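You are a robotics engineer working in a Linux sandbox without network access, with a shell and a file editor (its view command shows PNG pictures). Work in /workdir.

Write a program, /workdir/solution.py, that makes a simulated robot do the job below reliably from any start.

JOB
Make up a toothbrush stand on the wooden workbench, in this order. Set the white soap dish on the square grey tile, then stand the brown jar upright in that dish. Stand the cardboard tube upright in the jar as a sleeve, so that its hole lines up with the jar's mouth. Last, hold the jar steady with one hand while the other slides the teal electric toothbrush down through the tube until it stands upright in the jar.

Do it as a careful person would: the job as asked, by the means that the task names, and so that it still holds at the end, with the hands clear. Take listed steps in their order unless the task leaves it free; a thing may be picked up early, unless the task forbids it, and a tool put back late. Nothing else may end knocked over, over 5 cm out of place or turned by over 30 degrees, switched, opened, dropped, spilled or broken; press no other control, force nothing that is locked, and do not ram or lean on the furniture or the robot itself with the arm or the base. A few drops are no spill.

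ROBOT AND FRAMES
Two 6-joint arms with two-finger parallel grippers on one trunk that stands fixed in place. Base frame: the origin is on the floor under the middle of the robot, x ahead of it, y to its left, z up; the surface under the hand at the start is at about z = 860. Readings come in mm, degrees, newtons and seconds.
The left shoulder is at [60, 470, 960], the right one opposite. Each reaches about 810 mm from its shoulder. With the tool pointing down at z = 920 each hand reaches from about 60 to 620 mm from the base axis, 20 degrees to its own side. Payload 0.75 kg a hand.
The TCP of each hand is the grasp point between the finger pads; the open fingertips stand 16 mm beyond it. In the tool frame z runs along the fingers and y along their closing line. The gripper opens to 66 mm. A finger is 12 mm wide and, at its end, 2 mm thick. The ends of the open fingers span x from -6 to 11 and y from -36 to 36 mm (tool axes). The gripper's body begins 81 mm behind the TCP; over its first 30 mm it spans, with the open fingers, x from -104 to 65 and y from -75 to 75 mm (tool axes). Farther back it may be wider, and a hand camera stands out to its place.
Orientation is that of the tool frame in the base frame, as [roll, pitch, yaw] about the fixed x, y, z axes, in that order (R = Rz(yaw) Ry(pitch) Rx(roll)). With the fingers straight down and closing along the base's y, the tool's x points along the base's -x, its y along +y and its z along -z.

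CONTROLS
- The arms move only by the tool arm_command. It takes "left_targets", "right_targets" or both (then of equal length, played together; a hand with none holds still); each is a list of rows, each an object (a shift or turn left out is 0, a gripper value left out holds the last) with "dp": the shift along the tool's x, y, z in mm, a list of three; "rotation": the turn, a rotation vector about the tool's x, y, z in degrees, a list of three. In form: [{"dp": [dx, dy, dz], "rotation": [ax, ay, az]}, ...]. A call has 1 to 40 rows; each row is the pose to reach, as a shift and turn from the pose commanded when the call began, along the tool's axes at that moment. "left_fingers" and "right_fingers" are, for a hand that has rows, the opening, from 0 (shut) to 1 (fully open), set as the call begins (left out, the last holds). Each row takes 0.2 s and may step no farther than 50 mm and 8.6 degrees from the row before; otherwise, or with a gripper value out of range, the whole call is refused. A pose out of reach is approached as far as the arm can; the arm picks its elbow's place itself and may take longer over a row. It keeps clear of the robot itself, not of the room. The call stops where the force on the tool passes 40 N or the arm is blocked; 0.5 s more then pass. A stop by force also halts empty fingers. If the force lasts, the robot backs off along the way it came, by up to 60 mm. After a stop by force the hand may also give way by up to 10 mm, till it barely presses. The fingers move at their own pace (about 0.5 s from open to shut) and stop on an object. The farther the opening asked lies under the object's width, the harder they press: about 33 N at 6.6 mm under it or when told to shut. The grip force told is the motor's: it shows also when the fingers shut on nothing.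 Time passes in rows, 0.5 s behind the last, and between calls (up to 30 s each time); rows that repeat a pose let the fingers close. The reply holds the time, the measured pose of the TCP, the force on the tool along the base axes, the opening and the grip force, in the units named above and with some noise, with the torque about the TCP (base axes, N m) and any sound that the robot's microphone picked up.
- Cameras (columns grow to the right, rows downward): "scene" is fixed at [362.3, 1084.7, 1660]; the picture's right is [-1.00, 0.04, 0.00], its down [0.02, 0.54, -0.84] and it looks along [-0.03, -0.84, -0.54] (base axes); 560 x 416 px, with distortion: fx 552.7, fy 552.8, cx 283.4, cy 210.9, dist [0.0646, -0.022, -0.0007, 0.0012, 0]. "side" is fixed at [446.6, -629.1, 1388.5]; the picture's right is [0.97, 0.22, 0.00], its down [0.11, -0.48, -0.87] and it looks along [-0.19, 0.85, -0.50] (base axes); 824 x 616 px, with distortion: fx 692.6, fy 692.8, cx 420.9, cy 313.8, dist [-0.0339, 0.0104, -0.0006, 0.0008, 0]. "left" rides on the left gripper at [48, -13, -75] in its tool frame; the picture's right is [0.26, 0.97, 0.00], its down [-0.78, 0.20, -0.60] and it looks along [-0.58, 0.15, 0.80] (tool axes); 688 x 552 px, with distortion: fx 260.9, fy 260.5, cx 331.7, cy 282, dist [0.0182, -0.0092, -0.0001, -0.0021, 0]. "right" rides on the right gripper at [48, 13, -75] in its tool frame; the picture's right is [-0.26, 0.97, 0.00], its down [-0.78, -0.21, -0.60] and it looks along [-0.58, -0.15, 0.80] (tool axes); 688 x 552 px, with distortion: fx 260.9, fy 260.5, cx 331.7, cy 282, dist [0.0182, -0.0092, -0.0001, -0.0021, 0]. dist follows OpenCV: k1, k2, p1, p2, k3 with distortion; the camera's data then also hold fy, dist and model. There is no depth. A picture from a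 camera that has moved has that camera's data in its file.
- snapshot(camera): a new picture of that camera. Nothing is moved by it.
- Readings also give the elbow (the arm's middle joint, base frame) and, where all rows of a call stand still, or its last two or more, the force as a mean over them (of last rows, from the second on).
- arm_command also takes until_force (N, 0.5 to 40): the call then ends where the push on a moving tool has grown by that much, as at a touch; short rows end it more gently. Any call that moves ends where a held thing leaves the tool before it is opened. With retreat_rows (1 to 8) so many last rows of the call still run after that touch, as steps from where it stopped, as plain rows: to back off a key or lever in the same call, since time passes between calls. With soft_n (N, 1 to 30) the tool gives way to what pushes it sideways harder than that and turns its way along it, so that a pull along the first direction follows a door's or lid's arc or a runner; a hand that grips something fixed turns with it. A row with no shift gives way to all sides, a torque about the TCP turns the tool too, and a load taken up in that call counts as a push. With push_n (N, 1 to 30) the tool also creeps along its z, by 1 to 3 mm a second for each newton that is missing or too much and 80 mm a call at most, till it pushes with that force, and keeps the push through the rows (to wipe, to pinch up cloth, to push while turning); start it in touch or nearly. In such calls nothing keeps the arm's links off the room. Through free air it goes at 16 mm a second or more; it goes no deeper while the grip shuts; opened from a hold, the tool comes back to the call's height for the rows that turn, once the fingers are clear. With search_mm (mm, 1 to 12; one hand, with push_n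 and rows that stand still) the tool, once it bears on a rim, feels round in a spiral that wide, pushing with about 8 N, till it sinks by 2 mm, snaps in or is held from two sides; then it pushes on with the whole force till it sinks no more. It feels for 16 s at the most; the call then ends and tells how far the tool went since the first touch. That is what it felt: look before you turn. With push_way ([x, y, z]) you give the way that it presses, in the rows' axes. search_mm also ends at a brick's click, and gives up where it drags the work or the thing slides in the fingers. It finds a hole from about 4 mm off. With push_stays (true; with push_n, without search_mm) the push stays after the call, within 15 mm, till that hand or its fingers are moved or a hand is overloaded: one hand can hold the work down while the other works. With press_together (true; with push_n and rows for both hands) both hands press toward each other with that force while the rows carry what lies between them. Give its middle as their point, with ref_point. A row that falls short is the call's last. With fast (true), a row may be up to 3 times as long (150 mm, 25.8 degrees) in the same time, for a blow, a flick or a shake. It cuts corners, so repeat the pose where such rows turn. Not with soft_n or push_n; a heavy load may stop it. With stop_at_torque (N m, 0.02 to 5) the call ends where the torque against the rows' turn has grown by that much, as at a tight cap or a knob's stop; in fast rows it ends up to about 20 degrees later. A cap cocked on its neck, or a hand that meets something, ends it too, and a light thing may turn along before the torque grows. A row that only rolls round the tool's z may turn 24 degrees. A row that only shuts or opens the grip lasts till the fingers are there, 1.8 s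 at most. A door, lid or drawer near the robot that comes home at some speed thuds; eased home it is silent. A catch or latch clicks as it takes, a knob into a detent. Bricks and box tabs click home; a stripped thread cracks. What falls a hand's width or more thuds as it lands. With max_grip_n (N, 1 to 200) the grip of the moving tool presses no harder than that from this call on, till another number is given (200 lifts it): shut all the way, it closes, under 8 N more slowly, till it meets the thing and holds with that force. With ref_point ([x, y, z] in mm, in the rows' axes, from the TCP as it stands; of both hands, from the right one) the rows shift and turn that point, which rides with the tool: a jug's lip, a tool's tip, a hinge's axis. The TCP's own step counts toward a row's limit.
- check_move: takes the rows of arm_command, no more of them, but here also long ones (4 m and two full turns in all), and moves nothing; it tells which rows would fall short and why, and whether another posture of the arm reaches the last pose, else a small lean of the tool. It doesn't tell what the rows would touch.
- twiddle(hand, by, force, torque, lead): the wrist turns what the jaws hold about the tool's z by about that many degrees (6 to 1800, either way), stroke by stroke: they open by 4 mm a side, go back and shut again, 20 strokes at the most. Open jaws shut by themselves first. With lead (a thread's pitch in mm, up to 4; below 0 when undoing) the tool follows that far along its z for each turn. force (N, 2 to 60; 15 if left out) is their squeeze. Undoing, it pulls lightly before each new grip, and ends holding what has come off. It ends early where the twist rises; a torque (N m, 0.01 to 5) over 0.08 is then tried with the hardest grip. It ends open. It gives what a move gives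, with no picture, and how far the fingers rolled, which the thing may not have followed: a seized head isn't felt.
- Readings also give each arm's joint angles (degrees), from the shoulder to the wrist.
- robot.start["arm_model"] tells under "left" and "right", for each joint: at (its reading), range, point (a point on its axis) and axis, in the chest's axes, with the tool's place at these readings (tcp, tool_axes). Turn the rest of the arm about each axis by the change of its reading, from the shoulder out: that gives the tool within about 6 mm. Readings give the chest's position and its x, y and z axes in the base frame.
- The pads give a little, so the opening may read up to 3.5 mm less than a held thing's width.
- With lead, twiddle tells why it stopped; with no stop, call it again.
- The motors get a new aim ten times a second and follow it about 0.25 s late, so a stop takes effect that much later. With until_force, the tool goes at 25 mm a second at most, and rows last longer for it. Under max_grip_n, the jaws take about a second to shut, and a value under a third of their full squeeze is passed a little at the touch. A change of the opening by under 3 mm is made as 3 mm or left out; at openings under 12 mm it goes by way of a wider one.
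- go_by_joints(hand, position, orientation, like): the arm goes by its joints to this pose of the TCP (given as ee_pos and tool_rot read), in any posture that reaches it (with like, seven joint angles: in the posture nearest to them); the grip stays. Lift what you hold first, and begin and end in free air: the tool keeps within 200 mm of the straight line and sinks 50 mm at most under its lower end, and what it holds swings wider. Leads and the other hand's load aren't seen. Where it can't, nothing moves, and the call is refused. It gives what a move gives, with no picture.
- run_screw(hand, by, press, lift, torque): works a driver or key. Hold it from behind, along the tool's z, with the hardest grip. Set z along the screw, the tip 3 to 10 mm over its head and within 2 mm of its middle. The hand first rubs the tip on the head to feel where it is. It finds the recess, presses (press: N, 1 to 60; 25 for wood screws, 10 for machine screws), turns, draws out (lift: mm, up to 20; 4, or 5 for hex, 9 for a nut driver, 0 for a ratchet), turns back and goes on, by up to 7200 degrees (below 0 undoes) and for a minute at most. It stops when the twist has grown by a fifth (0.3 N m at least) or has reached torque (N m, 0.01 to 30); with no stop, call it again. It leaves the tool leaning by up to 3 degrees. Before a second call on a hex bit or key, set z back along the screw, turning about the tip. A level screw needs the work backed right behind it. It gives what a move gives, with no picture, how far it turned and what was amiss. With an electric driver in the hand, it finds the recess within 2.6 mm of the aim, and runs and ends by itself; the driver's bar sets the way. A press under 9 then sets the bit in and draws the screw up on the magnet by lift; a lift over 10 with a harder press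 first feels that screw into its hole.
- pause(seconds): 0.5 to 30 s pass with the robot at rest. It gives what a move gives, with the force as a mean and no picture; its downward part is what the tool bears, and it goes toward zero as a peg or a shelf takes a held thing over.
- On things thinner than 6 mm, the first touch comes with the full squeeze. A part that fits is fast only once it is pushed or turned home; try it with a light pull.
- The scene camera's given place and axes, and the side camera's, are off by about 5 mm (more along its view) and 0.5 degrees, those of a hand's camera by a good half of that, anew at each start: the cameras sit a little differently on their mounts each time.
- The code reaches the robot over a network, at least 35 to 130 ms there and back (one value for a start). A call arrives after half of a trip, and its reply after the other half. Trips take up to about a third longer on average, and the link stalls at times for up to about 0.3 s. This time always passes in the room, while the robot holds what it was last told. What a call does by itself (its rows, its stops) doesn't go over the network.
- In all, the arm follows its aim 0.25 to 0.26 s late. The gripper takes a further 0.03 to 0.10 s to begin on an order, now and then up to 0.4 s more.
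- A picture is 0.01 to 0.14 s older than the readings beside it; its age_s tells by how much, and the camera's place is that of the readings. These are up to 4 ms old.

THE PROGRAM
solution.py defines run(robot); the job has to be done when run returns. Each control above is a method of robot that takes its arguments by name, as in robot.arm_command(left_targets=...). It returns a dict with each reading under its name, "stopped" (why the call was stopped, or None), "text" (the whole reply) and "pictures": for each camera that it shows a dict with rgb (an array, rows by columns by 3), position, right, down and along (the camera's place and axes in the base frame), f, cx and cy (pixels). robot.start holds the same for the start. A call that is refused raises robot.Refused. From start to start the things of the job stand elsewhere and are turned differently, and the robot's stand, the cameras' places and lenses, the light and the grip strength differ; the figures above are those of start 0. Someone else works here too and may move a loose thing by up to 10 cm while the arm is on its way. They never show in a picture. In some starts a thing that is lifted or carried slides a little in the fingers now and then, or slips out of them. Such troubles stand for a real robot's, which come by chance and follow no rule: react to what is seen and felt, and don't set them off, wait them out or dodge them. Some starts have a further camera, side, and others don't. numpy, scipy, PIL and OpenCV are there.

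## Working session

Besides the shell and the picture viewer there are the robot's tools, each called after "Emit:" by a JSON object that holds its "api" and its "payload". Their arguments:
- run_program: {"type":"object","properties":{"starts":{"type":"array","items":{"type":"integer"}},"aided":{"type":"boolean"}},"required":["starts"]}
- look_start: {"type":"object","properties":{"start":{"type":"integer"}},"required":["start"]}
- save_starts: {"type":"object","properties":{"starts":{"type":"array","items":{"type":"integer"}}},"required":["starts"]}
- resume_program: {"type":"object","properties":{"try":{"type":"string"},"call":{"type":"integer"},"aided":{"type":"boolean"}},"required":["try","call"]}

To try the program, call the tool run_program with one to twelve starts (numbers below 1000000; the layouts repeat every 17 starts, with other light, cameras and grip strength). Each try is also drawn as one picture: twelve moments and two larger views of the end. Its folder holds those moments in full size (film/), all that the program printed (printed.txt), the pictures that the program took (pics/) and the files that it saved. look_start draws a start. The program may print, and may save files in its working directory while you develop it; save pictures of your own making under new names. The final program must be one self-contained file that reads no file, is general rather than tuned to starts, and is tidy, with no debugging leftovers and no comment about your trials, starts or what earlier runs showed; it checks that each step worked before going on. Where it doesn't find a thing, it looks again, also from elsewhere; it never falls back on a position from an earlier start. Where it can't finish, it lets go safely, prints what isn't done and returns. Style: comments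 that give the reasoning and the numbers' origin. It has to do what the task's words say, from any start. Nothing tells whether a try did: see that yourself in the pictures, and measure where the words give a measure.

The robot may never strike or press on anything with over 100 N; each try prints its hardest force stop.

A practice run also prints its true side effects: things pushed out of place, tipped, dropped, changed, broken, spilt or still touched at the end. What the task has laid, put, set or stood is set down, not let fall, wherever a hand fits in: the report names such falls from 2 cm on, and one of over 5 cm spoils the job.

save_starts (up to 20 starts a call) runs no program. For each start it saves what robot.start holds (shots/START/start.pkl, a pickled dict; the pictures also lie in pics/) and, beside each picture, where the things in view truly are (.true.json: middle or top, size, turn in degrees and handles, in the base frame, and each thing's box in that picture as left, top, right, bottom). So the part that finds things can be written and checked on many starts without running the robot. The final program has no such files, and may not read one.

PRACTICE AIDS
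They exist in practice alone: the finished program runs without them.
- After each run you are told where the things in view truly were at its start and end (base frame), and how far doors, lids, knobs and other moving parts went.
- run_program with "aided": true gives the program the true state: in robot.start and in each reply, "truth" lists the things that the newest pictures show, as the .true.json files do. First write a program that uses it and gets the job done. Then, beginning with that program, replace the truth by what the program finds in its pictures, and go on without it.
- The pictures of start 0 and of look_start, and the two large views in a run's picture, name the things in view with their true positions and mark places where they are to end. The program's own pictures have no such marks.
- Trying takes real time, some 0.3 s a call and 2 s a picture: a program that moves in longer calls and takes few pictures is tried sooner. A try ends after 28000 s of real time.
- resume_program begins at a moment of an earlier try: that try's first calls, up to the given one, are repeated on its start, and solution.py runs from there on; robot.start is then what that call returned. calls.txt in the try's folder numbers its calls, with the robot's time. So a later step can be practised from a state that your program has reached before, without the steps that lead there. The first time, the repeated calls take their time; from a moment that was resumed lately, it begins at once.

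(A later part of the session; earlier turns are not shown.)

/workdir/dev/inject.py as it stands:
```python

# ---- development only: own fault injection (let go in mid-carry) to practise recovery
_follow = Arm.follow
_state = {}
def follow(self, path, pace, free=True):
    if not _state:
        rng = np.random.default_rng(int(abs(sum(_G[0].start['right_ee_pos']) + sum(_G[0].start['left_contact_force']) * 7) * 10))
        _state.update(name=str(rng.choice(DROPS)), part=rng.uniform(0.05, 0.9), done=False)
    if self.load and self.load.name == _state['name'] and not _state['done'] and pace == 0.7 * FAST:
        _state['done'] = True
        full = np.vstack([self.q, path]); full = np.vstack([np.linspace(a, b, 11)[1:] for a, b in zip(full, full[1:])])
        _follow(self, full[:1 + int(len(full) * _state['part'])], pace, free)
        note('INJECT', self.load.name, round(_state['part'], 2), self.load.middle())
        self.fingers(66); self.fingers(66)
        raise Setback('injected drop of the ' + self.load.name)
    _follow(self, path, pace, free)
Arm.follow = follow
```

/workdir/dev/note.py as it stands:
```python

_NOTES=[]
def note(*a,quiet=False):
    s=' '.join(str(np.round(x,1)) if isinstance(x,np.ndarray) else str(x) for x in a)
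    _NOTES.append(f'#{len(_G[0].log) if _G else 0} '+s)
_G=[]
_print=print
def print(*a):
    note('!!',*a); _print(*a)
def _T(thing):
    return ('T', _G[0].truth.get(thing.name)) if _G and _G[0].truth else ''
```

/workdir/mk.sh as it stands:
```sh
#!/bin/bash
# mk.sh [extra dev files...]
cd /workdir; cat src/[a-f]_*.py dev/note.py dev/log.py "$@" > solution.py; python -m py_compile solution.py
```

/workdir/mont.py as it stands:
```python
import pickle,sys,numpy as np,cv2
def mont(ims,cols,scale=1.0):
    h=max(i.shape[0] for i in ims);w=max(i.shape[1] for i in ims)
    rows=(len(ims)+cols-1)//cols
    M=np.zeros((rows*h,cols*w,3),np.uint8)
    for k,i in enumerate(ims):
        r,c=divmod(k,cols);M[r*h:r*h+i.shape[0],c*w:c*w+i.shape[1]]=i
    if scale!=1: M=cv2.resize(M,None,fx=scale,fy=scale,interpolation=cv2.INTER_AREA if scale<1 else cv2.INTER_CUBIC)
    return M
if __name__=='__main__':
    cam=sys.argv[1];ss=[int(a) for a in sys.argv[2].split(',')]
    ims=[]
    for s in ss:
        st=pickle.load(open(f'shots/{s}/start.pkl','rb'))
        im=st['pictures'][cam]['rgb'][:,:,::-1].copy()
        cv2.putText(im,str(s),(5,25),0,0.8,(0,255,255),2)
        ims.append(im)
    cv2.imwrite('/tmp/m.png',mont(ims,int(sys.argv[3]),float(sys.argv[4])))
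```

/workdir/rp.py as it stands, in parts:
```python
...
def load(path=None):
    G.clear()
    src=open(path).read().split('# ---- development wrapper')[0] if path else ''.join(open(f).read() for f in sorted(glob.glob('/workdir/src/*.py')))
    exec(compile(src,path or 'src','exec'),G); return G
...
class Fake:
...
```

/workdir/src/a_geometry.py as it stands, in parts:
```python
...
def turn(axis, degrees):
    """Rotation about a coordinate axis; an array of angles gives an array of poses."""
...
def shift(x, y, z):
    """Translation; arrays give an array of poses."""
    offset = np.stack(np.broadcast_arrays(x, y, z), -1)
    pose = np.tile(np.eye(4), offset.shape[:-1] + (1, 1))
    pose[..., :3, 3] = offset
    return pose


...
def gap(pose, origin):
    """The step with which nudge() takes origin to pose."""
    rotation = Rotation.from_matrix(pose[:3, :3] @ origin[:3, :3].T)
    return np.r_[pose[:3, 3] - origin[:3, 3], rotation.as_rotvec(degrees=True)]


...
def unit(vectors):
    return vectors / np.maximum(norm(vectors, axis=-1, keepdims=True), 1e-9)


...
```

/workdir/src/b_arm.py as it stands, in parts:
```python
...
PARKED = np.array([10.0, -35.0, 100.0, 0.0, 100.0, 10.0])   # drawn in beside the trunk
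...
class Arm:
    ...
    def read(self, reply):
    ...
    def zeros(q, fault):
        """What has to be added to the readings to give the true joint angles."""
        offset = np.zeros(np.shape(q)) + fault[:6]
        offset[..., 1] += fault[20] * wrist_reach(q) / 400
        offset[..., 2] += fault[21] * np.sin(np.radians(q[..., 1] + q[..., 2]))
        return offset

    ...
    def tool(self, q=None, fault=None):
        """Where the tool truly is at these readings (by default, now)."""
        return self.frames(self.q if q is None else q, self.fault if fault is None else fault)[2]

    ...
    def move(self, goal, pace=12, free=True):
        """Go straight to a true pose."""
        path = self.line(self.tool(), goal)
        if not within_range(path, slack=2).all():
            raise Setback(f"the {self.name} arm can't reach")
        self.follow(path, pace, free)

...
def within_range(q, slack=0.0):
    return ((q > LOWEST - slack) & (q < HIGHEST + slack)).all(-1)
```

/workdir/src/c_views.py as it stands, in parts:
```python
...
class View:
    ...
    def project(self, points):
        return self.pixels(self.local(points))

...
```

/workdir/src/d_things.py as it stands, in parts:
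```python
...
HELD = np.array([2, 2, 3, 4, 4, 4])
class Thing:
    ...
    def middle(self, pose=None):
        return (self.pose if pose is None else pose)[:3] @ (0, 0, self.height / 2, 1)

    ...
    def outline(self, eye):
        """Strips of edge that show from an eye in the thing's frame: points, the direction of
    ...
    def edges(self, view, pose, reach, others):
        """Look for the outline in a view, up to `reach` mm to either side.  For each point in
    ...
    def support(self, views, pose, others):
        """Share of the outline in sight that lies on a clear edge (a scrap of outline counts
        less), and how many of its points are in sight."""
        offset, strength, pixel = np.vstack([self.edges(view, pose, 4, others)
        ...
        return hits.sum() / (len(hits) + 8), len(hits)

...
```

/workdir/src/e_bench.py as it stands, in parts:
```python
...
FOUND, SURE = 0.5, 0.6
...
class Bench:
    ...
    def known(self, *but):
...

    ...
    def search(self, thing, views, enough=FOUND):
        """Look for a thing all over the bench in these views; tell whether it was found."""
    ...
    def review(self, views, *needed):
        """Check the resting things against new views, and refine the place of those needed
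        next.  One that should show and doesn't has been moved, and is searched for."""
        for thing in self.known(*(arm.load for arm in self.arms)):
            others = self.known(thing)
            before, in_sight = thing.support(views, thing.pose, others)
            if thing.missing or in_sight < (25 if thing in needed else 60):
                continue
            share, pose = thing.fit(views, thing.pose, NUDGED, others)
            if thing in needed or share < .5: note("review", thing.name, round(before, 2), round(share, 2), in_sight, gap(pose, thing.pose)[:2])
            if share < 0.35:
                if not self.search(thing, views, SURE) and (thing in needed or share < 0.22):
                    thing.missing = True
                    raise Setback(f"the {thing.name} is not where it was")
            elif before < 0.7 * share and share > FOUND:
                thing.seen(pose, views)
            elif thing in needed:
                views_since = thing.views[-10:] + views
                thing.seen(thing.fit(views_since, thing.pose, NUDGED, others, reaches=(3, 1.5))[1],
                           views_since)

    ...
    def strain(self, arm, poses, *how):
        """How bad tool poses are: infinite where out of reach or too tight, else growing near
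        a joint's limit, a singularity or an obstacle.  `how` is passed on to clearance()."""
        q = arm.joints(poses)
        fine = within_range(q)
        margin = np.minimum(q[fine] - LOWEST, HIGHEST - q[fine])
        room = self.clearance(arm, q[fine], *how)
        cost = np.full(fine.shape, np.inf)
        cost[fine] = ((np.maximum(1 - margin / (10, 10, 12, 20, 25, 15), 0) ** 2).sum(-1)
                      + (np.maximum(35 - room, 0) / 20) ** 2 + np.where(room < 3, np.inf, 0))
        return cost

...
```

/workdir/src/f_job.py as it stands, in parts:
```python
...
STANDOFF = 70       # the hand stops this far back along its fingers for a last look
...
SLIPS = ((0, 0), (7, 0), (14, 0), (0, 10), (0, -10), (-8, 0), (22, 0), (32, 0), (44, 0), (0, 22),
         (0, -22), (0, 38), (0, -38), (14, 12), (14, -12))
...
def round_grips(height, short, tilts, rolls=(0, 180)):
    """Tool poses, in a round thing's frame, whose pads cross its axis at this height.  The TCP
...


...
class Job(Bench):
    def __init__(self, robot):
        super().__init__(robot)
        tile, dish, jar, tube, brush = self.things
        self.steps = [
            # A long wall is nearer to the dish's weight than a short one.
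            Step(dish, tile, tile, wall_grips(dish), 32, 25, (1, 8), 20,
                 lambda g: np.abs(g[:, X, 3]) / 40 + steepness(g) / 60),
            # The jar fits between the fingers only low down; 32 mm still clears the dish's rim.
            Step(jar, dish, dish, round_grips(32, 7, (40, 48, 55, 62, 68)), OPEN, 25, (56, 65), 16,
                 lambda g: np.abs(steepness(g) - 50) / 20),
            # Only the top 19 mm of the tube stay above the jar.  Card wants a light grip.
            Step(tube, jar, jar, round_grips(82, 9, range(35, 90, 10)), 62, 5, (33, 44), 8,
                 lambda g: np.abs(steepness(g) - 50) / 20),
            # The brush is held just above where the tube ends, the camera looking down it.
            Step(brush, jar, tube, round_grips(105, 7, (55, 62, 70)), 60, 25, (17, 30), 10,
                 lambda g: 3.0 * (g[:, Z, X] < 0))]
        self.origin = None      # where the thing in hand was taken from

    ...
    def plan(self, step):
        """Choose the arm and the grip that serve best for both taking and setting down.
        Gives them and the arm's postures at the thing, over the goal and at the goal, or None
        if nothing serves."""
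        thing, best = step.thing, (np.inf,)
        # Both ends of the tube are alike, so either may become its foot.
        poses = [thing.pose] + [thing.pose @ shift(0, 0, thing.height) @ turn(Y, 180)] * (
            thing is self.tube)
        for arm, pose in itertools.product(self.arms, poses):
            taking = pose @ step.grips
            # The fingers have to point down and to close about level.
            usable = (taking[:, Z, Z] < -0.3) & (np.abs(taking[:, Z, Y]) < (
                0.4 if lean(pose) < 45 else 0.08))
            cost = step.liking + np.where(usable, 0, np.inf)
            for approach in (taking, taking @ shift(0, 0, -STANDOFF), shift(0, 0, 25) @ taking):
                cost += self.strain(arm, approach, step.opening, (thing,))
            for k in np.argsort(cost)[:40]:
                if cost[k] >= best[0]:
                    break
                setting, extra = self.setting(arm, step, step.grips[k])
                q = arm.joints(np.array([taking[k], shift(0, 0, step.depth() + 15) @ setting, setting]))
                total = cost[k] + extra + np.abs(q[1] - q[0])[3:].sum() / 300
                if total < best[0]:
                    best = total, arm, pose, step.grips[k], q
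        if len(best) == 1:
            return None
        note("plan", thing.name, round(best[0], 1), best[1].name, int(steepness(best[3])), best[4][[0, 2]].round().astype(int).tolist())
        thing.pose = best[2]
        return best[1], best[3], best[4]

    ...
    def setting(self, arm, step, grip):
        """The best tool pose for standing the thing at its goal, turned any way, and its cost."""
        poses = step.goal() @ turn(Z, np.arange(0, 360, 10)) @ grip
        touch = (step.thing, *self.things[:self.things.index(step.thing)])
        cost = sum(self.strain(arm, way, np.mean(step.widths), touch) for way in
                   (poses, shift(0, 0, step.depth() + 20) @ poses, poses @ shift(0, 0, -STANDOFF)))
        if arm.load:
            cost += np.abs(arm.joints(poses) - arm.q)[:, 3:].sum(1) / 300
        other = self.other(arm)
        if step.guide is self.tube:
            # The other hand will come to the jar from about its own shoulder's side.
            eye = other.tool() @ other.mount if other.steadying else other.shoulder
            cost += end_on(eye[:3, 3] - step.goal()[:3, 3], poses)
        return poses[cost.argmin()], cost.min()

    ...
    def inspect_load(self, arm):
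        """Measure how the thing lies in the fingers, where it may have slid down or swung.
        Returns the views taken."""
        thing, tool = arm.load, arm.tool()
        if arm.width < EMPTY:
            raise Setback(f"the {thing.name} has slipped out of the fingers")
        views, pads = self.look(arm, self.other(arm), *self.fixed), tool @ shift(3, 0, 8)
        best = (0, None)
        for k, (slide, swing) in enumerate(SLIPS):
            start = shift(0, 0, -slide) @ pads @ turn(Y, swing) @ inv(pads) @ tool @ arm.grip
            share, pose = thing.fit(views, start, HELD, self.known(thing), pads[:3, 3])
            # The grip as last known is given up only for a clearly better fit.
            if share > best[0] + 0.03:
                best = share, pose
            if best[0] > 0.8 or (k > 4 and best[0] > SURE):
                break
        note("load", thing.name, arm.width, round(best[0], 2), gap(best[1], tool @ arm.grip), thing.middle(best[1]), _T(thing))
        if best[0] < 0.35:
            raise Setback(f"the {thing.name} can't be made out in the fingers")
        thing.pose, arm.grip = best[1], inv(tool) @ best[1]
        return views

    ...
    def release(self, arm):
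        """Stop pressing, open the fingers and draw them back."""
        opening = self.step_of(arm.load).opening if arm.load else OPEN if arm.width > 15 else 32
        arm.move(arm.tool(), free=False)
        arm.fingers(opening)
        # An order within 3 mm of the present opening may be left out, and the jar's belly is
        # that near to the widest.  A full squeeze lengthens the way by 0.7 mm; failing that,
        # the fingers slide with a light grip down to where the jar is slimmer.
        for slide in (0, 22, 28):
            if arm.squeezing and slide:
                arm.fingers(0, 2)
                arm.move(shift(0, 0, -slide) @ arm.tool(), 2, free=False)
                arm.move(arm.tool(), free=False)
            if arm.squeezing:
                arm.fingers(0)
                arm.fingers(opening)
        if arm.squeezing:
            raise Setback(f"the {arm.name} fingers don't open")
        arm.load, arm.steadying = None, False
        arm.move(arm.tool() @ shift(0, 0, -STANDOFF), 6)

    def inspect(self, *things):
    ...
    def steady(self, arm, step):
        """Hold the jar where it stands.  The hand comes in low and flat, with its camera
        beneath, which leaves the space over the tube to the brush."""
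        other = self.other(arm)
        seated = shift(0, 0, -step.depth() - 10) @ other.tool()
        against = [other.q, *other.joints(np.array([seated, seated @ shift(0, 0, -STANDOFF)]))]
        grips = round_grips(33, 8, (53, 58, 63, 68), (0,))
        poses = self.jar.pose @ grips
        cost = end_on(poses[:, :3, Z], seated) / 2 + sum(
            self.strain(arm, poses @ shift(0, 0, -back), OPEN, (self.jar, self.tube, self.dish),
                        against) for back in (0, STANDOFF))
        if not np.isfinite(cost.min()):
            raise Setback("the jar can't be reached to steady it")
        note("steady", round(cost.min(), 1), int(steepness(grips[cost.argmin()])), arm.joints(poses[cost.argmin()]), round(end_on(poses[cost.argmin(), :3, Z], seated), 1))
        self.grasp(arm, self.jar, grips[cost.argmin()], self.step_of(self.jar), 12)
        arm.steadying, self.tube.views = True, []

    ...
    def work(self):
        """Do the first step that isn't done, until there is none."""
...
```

```bash
cd /workdir && cat > an.py <<'E'
"""anomalies of logged runs: bumps of resting things (from truth), low shares, setbacks"""
import pickle,sys,re,numpy as np
N=dict(tile='spare floor tile',dish='soap dish',jar='refill jar',tube='cardboard roll core',brush='electric toothbrush')
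for d in sys.argv[1:]:
    L=pickle.load(open(d+'/log.pkl','rb')); notes=open(d+'/notes.txt').read().splitlines(); ev=[]
    last={}; force={'left':0,'right':0}; fmax=0
    for i,(n,k,r) in enumerate(L):
        for h in force:
            if h+'_gripper_force' in r:
                force[h]=r[h+'_gripper_force']; fmax=max(fmax,np.linalg.norm(r[h+'_contact_force']))
                last[h]=np.array(r[h+'_ee_pos'])
        for t in r.get('truth') or []:
            for a,b in N.items():
                if t['name']==b:
                    c=np.array(t['centre']); held=any(force[h]>1.5 and np.linalg.norm(last[h]-c)<75 for h in force)
                    if a in last and not held and not last[a][1] and np.linalg.norm(c-last[a][0])>2.5: ev.append((i,f'MOVED {a} {last[a][0]}->{c} tilt {t["tilt"]} since {last[a][2]}'))
                    last[a]=(c,held,i)
    for s in notes:
        i=int(s.split()[0][1:]); w=s.split()[1:]
        if w[0] in('!!','travel','INJECT') and 'made up' not in s: ev.append((i,' '.join(w)[:150]))
        if w[0]=='load':
            g=np.array(re.search(r'\[(.*?)\]',s).group(1).split(),float)
            if float(w[3])<.55 or np.abs(g[:3]).max()>5 or np.abs(g[3:]).max()>5: ev.append((i,' '.join(w)[:150]))
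        if w[0]=='stands' and float(w[2])<.6: ev.append((i,' '.join(w)[:150]))
        if w[0]=='review' and float(w[3])<.5: ev.append((i,' '.join(w)[:150]))
        if w[0]=='search' and (i>35 or float(s.split(']')[1].split()[0])<.58): ev.append((i,' '.join(w)[:150]))
    print('==',d,len(L),'fmax',round(fmax))
    for i,s in sorted(ev,key=lambda e:e[0]): print('  ',i,s)
E
python an.py runs/016*
```

```text
== runs/016_start55 225 fmax 26
   82 review brush 0.43 0.42 110 [0.3 0.2]
== runs/016_start56 243 fmax 27
== runs/016_start57 264 fmax 27
   72 MOVED jar [ 458. -147.  897.]->[ 359. -146.  897.] tilt 0 since 71
   76 review jar 0.09 0.13 131 [0.9 1.4]
   76 search jar [71.4 59.5 38.3] 0.71 [ 359. -146.7 897.5] 0 ('T', [359, -146, 897, 0])
   76 !! Setback: the jar has been moved
   99 !! Setback: the jar can't be brought to the dish
   100 !! Setback: the jar can't be brought to the dish
   110 search jar [83.9 29.9 27.4] 0.84 [ 359.8 -147.2 897.5] 0 ('T', [359, -147, 897, 0])
== runs/016_start58 246 fmax 31
   237 MOVED brush [420.  39. 987.]->[422.  37. 987.] tilt 0 since 236
== runs/016_start59 236 fmax 27
   227 MOVED jar [418. 111. 909.]->[421. 104. 909.] tilt 0 since 226
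   227 MOVED tube [419. 112. 921.]->[422. 104. 921.] tilt 180 since 226
   227 MOVED brush [419. 113. 987.]->[423. 106. 987.] tilt 0 since 226
== runs/016_start60 247 fmax 29
   212 load brush 22.9 0.67 [ 8.1 -13.2 4.3 -6.9 -5. -0.3] [ 317.9 111.3 1090.5] ('T', [317, 111, 1088, 0])
   216 load brush 22.9 0.6 [-9. 12.4 -0.9 6.6 5.5 0.3] [ 321.1 110.7 1084.9] ('T', [319, 111, 1085, 8])
```

```bash
cd /workdir && grep -E "^#(7[6-9]|8.|9.|10.|11.) " runs/016_start57/notes.txt | cut -c1-170; echo; tail -n 24 runs/016_start60/notes.txt | cut -c1-170; cat > cl.py <<'E'
import pickle,sys
L=pickle.load(open(sys.argv[1]+'/log.pkl','rb')); h=sys.argv[4]; name=dict(tile='spare floor tile',dish='soap dish',jar='refill jar',tube='cardboard roll core',brush='electric toothbrush')[sys.argv[5]]
for i,(n,k,r) in list(enumerate(L))[int(sys.argv[2]):int(sys.argv[3])]:
    t={t['name']:t for t in r.get('truth',[])}.get(name,{})
    if n!='snapshot': print(i,{a:b for a,b in k.items() if 'targets' not in a},[(a[0],len(k[a])) for a in k if 'targets' in a],r.get(h+'_ee_pos'),r.get(h+'_gripper_width'),r.get(h+'_contact_force'),t.get('centre'),t.get('tilt'))
E
python cl.py runs/016_start59 195 230 right jar
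```

```text
#76 review jar 0.09 0.13 131 [0.9 1.4]
#76 search jar [71.4 59.5 38.3] 0.71 [ 359.  -146.7  897.5] 0 ('T', [359, -146, 897, 0])
#76 !! Setback: the jar has been moved
#79 plan jar 4.0 right 54 [[69, 19, 116, -70, 57, 125], [62, 51, 55, -4, 20, 7]]
#79 plan jar 4.0 right 54 [[69, 19, 116, -70, 57, 125], [62, 51, 55, -4, 20, 7]]
#79 watch 2.4 [ 40.7 -32.1 115.1   2.8  72.5  -4.1]
#83 review jar 0.76 0.8 168 [1.  0.2]
#87 review jar 0.83 0.82 138 [ 0.2 -0.1]
#93 review jar 0.59 0.67 41 [-0.1  0.6]
#94 at jar [-0.3 -0.4  0.3] [ 360.  -146.4  897.6] ('T', [359, -146, 897, 0])
#99 load jar 59.7 0.87 [ 0.8 -0.1  0.3  0.  -1.6  0. ] [ 359.7 -147.2  915.7] ('T', [360, -147, 916, 0])
#99 !! Setback: the jar can't be brought to the dish
#100 !! Setback: the jar can't be brought to the dish
#110 search jar [83.9 29.9 27.4] 0.84 [ 359.8 -147.2  897.5] 0 ('T', [359, -147, 897, 0])
#110 plan jar 0.7 left 54 [[72, 47, 64, -56, 34, 74], [59, 14, 120, -80, 46, 121]]
#110 plan jar 0.7 left 54 [[72, 47, 64, -56, 34, 74], [59, 14, 120, -80, 46, 121]]
#110 watch 3.2 [ 43.3   1.9  83.   35.2  49.5 137.8]
#114 review jar 0.82 0.82 167 [-0.1  0.1]
#119 review jar 0.82 0.82 196 [ 0.  -0.1]

#192 steady 0.6 63 [  55.8   36.7   86.    92.8   32.9 -107.2] 0.0
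#195 review jar 0.72 0.73 106 [ 0.1 -0.4]
#199 review jar 0.69 0.73 117 [-0.1 -0.4]
#205 review jar 0.58 0.57 28 [-0.6 -0.5]
#206 at jar [ 0.  -0.4 -0.9] [319.  111.9 909.7] ('T', [317, 111, 909, 0])
#212 load brush 22.9 0.67 [  8.1 -13.2   4.3  -6.9  -5.   -0.3] [ 317.9  111.3 1090.5] ('T', [317, 111, 1088, 0])
#212 review tube 0.78 0.79 68 [-0.1  0. ]
#212 miss [  8.7 -13.4] 8.7 [319.7 111.7 921.1] ('T', [317, 111, 921, 180])
#216 load brush 22.9 0.6 [-9.  12.4 -0.9  6.6  5.5  0.3] [ 321.1  110.7 1084.9] ('T', [319, 111, 1085, 8])
#216 review tube 0.74 0.74 54 [-0. -0.]
#216 miss [-9.  11.5] 8.4 [319.7 111.5 921.1] ('T', [317, 111, 921, 180])
#223 load brush 22.9 0.67 [ 0.3 -1.7 -0.2 -0.8 -0.6 -0. ] [ 319.1  111.5 1087. ] ('T', [317, 111, 1087, 0])
#223 review tube 0.76 0.77 66 [-0.   0.1]
#223 miss [ 0.6 -2.1] 1.1 [319.7 111.7 921.1] ('T', [317, 111, 921, 180])
#227 down brush 76.0 [0.1 1.1 0.1] 22.9
#230 load brush 22.9 0.66 [-0.1  0.7 -0.2  0.2 -0.  -0. ] [ 319.7  113.2 1063.1] ('T', [318, 113, 1063, 1])
#231 down brush 45.0 [1.  1.2 0.6] 22.9
#232 down brush 6.0 [ 1.3 -0.6  0.3] 22.9
#233 down brush -1.0 [0.7 0.  1.1] 22.9
#242 stands jar 0.8 [ 1.1  0.2 -0.1 -0.2 -0.5  0. ] [319.7 112.3 909.5] ('T', [317, 112, 909, 0])
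#242 stands tube 0.81 [ 0.6 -0.4 -0.2 -0.4 -0.1  0. ] [320.2 111.7 921. ] ('T', [317, 112, 921, 180])
#242 stands brush 0.69 [ 1.   0.4  0.  -0.3  0.  -0. ] [320.8 112.7 987.2] ('T', [318, 113, 987, 0])
#247 !! The toothbrush stand is made up.
#247 rss 567 cpu 57
195 {} [('r', 6)] [418.3, 41.9, 949.2] 66.0 [-12.6, -14.1, 2.7] [418.0, 110.0, 909.0] 0
199 {} [('r', 7)] [418.5, 79.7, 924.8] 66.0 [-12.8, -14.7, 3.6] [418.0, 110.0, 909.0] 0
200 {} [('r', 4)] [419.7, 82.0, 927.2] 66.0 [-13.5, -14.9, 1.8] [418.0, 110.0, 909.0] 0
201 {} [('r', 4)] [418.3, 80.9, 928.2] 66.0 [16.9, 16.8, -6.5] [418.0, 110.0, 909.0] 0
202 {} [('r', 4)] [418.1, 81.4, 926.7] 66.0 [-14.2, -15.8, 2.5] [418.0, 110.0, 909.0] 0
203 {} [('r', 4)] [418.7, 81.6, 927.3] 66.0 [16.2, 16.1, -6.8] [418.0, 110.0, 909.0] 0
205 {} [('r', 12)] [417.7, 105.3, 915.3] 66.0 [-14.4, -18.1, 2.7] [418.0, 110.0, 909.0] 0
206 {'max_grip_n': 12, 'right_fingers': 0.0} [('r', 5)] [417.9, 105.8, 915.4] 62.9 [-5.5, -7.2, 3.7] [418.0, 111.0, 910.0] 0
207 {} [('l', 8)] [417.9, 105.8, 915.4] 62.9 [-5.4, -7.5, 3.3] [418.0, 111.0, 910.0] 0
208 {} [('l', 4)] [417.9, 105.8, 915.4] 62.9 [-5.8, -6.9, 3.1] [418.0, 111.0, 910.0] 0
209 {} [('l', 4)] [417.9, 105.8, 915.4] 62.9 [-4.9, -8.1, 4.0] [418.0, 111.0, 910.0] 0
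210 {} [('l', 4)] [417.9, 105.8, 915.4] 62.9 [-5.5, -7.3, 3.7] [418.0, 111.0, 910.0] 0
214 {} [('l', 4)] [417.9, 105.8, 915.4] 62.9 [-4.9, -8.2, 3.1] [418.0, 111.0, 910.0] 0
215 {} [('l', 12)] [417.9, 105.8, 915.4] 62.9 [-5.0, -7.8, 3.2] [418.0, 111.0, 910.0] 0
219 {} [('l', 13)] [417.9, 105.8, 915.4] 62.9 [-5.5, -6.9, 3.4] [418.0, 111.0, 910.0] 0
220 {} [('l', 13)] [417.9, 105.8, 915.4] 62.9 [-5.6, -8.3, 4.3] [418.0, 111.0, 910.0] 0
221 {} [('l', 7)] [417.9, 105.8, 915.4] 62.9 [-4.6, -7.9, 3.2] [418.0, 111.0, 910.0] 0
222 {} [('l', 4)] [417.9, 105.8, 915.4] 62.9 [-5.9, -7.9, 3.7] [418.0, 111.0, 910.0] 0
223 {'max_grip_n': 200, 'left_fingers': 0.9090909090909091} [('l', 5)] [417.9, 105.8, 915.4] 62.9 [-4.2, -7.1, 4.2] [418.0, 111.0, 910.0] 0
224 {} [('l', 15)] [417.9, 105.8, 915.4] 62.9 [-6.1, -7.0, 4.3] [418.0, 111.0, 910.0] 0
225 {} [('r', 4)] [417.9, 105.8, 915.4] 62.9 [-5.3, -6.5, 4.0] [418.0, 111.0, 910.0] 0
226 {'max_grip_n': 200, 'right_fingers': 1.0} [('r', 5)] [417.8, 105.8, 915.3] 66.0 [-14.8, -15.2, 2.8] [418.0, 111.0, 909.0] 0
227 {} [('r', 15)] [416.9, 45.0, 946.3] 66.0 [11.7, 13.7, -6.8] [421.0, 104.0, 909.0] 0
```

```bash
cd /workdir && cat > t32.py <<'E'
import rp,sys,builtins,numpy as np,cv2,pickle
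from mont import mont
builtins._T=lambda t:''
d,at=sys.argv[1],int(sys.argv[2]); noside=len(sys.argv)>3
g=rp.load(); 
def rgb(v): return np.uint8((np.exp(v.image/10000)-12).clip(0,255))
def dots(im,uv,col,r=1.2):
    for u in uv.reshape(-1,2):
        if np.abs(u).max()<3000: cv2.circle(im,tuple(np.int32(u*16)),int(r*12),col,-1,cv2.LINE_AA,4)
def overlay(v,th,pose,others,out=420):
    e=th.edges(v,pose,4,others)
    if len(e)<6: return np.zeros((out,out,3),np.uint8)
    uv=v.project(e[:,:3]); c=(uv.max(0)+uv.min(0))/2; size=max((uv.max(0)-uv.min(0)).max()*1.35,40); s=out/size
    M=np.array([[s,0,out/2-c[0]*s],[0,s,out/2-c[1]*s]]); im=cv2.warpAffine(rgb(v)[:,:,::-1].copy(),M,(out,out),flags=cv2.INTER_CUBIC)
    f=lambda u:u*s+M[:,2]
    dots(im,f(uv),(0,255,0)); dots(im,f(v.project(e[:,:3]+e[:,3:6]*e[:,6:7])[e[:,7]>.05]),(0,0,255))
    return im
L=pickle.load(open(d+'/log.pkl','rb')); R=rp.Fake(L,at+1); g['note']=lambda *a,**k:None
job=g['Job'](R)
if noside: job.fixed=['scene']
fit=g['Thing'].fit; rec=[]
def f(self,views,pose,sigma,others,*a,**k):
    r=fit(self,views,pose,sigma,others,*a,**k)
    if R.i>=at-1 and sigma is g['HELD']:
        print(R.i,round(r[0],2),g['gap'](r[1],pose),g['lean'](r[1]).round(1),[tuple(np.round(self.support([v],r[1],others),2)) for v in views]); rec.append((r,views,others,self))
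    return r
g['Thing'].fit=f
try: job.work()
except rp.Stop as e: print(e)
ims=[]
for (s,p),views,others,th in (rec[0],max(rec,key=lambda r:r[0][0])):
    ims+=[overlay(v,th,p,others) for v in views]
cv2.imwrite('/tmp/o.png',mont(ims,len(ims)//2,1.0))
E
python t32.py runs/016_start60 211 1 | sed 's/np.float64//g'
```

```text
211 0.64 [ 0.2 -2.6  0.3 -1.2 -0.2  0. ] 1.2 [((0.6), (60.0)), ((0.63), (28.0)), ((0.49), (41.0))]
211 0.67 [ 0.2 -2.9  6.7 -1.2 -0.1  0. ] 1.2 [((0.59), (61.0)), ((0.69), (28.0)), ((0.55), (42.0))]
211 0.52 [-0.1 -2.  11.3 -0.1  0.8  0. ] 0.4 [((0.52), (63.0)), ((0.46), (29.0)), ((0.38), (42.0))]
211 0.67 [-7.7 -3.9  2.7 -1.8  3.6 -0.5] 8.7 [((0.81), (39.0)), ((0.18), (13.0)), ((0.53), (39.0))]
211 0.38 [ 1.8  3.1 -1.   0.9 -1.8 -0.3] 8.8 [((0.48), (73.0)), ((0.09), (33.0)), ((0.33), (34.0))]
211 0.59 [ 0.  -2.  -6.5 -1.2 -0.4  0. ] 1.2 [((0.55), (59.0)), ((0.57), (28.0)), ((0.47), (41.0))]
end
```

View /tmp/o.png

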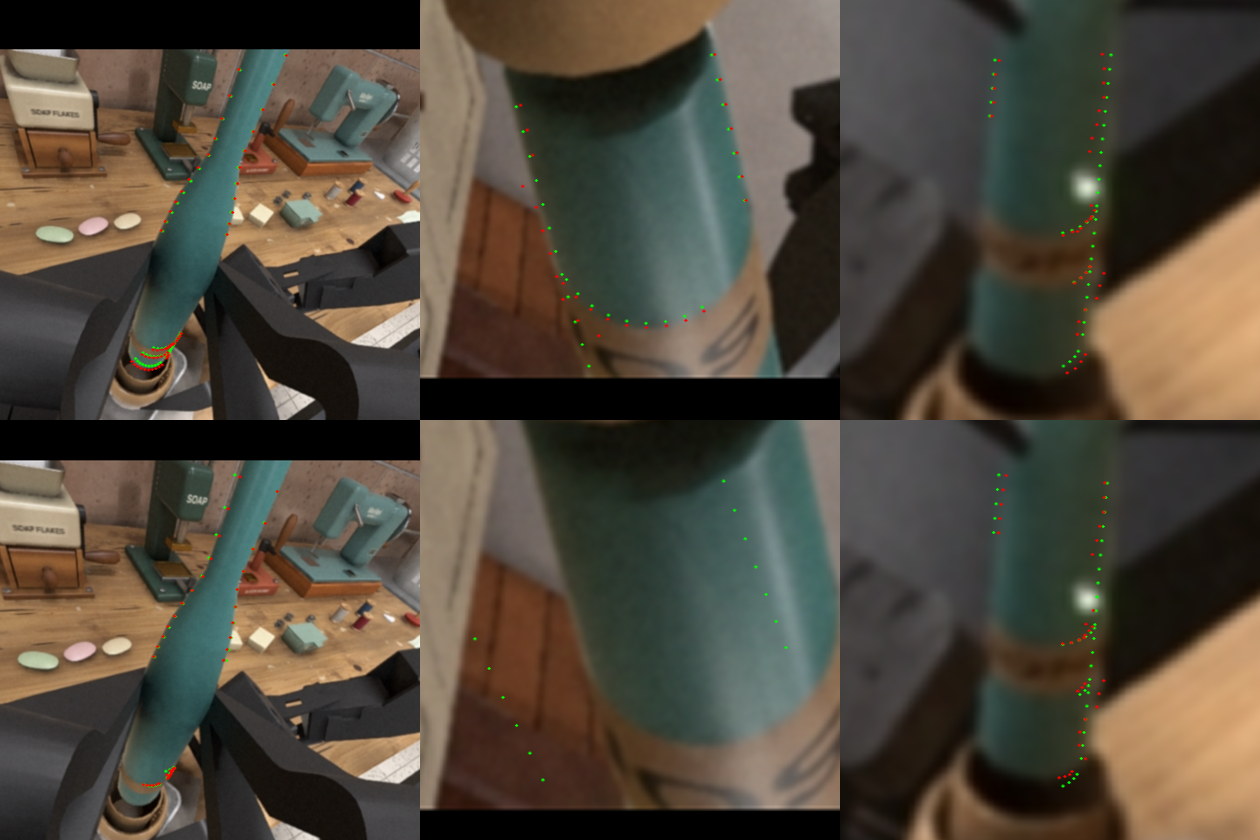

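```bash
cd /workdir && cat > ed.py <<'E'
def sub(f,a,b,n=1):
    s=open(f).read(); assert s.count(a)==n,(f,a,s.count(a)); open(f,'w').write(s.replace(a,b))
def between(f,a,b,new):
    s=open(f).read(); i=s.index(a); j=s.index(b,i); open(f,'w').write(s[:i]+new+s[j:])
A,B,C,D,E,J=['src/'+n+'.py' for n in 'a_geometry b_arm c_views d_things e_bench f_job'.split()]
E
python - <<'EOF'
from ed import *
between(J,'        best = (0, None)\n','        note("load"','''        others, best = self.known(thing), (-np.inf, 0, None)
        for k, (slide, swing) in enumerate(SLIPS):
            start = shift(0, 0, -slide) @ pads @ turn(Y, swing) @ inv(pads) @ tool @ arm.grip
            pose = thing.fit(views, start, HELD, others, pads[:3, 3])[1]
            # Edges found beyond the 30 % that chance gives: a fit gains nothing by hiding part
            # of its outline.  A likelier start is given up only for a clearly better fit.
            share, in_sight = thing.support(views, pose, others)
            evidence = (share - 0.3) * in_sight
            if evidence > 1.08 * best[0]:
                best = evidence, share, pose
            if best[1] > 0.8 or (k > 4 and best[1] > SURE):
                break
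        _, share, pose = best
''')
sub(J,'round(best[0], 2), gap(best[1], tool @ arm.grip), thing.middle(best[1])','round(share, 2), gap(pose, tool @ arm.grip), thing.middle(pose)')
sub(J,'''        if best[0] < 0.35:''','''        if share < 0.35:''')
sub(J,'thing.pose, arm.grip = best[1], inv(tool) @ best[1]','thing.pose, arm.grip = pose, inv(tool) @ pose')
sub(J,'cost += self.strain(arm, approach, step.opening, (thing,))','cost += self.strain(arm, approach, step.opening, (thing,), [PARKED])')
sub(J,'''        cost = sum(self.strain(arm, way, np.mean(step.widths), touch) for way in
''','''        against = None if arm.load else [PARKED]    # by then the other arm will have made way
        cost = sum(self.strain(arm, way, np.mean(step.widths), touch, against) for way in
''')
sub(E,'''        fine = within_range(q)
''','''        # A plan keeps a reserve of 2 degrees and 3 mm for how the thing comes to sit in the hand.
        slack, least = (1, 0) if arm.load else (-1, 3)
        fine = within_range(q, slack)
''')
sub(E,'np.where(room < 3, np.inf, 0)','np.where(room < least, np.inf, 0)')
sub(J,'round_grips(33, 8, (53, 58, 63, 68), (0,))','round_grips(30, 9, (53, 58, 63, 68), (0,))')
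sub(J,'round_grips(32, 7, (40','round_grips(31, 7, (40')
sub(J,'32 mm still clears','31 mm still clears')
sub(J,'''        arm.load, arm.steadying = None, False
        arm.move(arm.tool() @ shift(0, 0, -STANDOFF), 6)
''','''        at_jar = arm.steadying or arm.load is self.jar
        arm.load, arm.steadying = None, False
        clear = arm.tool() @ shift(0, 0, -STANDOFF)
        if at_jar:      # level at first, since the jar widens upwards and would be dragged along
            arm.move(shift(*-14 * unit(arm.tool()[:3, Z] * (1, 1, 0))) @ arm.tool(), 2, free=False)
        arm.move(clear, 6)
''')
EOF
(python t18.py 0 > /tmp/a0 & python t18.py 1 > /tmp/a1; wait; cat /tmp/a0 /tmp/a1 | grep -v array| cut -c1-100); echo "DROPS=['brush','tube','jar','brush','tube']" > dev/drops.py; ./mk.sh dev/drops.py dev/inject.py
```

```text
0 [432. 163.] dish 1.1 l 42 | jar 0.3 l 48 | tube 1.1 l 54 | brush 0.2 l 70 | hold 1.5 63 e0.0 | 2.9
2 [301. 162.] dish 1.0 l 21 | jar 0.6 l 54 | tube 1.0 l 54 | brush 0.1 l 70 | hold 0.5 63 e0.2 | 2.0
4 [355. 124.] dish 0.8 l 14 | jar 0.5 r 48 | tube 0.7 l 54 | brush 0.2 l 70 | hold 0.4 63 e0.0 | 2.2
6 [402. 173.] dish 0.9 l 21 | jar 5.1 l 61 | tube 1.0 l 54 | brush 0.3 l 61 | hold 1.6 63 e0.0 | 3.1
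8 [417. 111.] dish 1.3 l 33 | jar 0.6 l 54 | tube 0.9 l 54 | brush 0.2 l 70 | hold 0.4 63 e0.0 | 2.4
10 [436.  53.] dish 1.3 r 21 | jar 0.3 l 48 | tube 0.8 l 45 | brush 0.3 l 70 | hold 0.4 63 e0.0 | 2.
12 [486.  56.] dish 1.1 r 42 | jar 0.7 r 48 | tube 0.7 l 45 | brush 0.3 l 70 | hold 0.4 63 e0.0 | 2.
14 [418.  79.] dish 0.9 r 33 | jar 0.5 r 48 | tube 0.9 l 54 | brush 0.2 l 70 | hold 0.5 63 e0.0 | 2.
16 [404. 104.] dish 0.8 l 33 | jar 0.6 r 48 | tube 0.8 l 54 | brush 1.1 l 70 | hold 0.4 63 e0.0 | 2.
1 [359.  98.] dish 1.0 r 21 | jar 0.5 r 48 | tube 0.7 l 54 | brush 0.2 l 70 | hold 0.5 63 e0.2 | 2.1
3 [316. 115.] dish 0.8 r 21 | jar 0.4 r 48 | tube 1.4 l 54 | brush 0.2 l 61 | hold 0.6 63 e0.2 | 2.1
5 [402. 142.] dish 0.7 l 21 | jar 0.4 l 48 | tube 2.5 l 45 | brush 0.2 l 70 | hold 0.4 63 e0.0 | 2.4
7 [420.  42.] dish 0.8 r 21 | jar 0.4 r 48 | tube 0.7 l 54 | brush 0.2 l 70 | hold 0.7 63 e0.0 | 2.7
9 [316. 109.] dish 0.7 r 21 | jar 0.4 r 48 | tube 0.8 l 54 | brush 0.2 l 70 | hold 0.8 58 e0.2 | 2.6
11 [421. 150.] dish 0.9 l 21 | jar 2.8 r 54 | tube 2.0 l 45 | brush 0.2 l 70 | hold 0.8 63 e0.0 | 2.
13 [383.  27.] dish 0.5 r 14 | jar 0.4 r 48 | tube 0.8 l 45 | brush 0.2 l 70 | hold 0.7 58 e0.0 | 2.
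15 [395. 117.] dish 1.0 l 33 | jar 0.7 r 48 | tube 1.7 l 54 | brush 0.2 l 70 | hold 0.5 63 e0.2 | 2.
```

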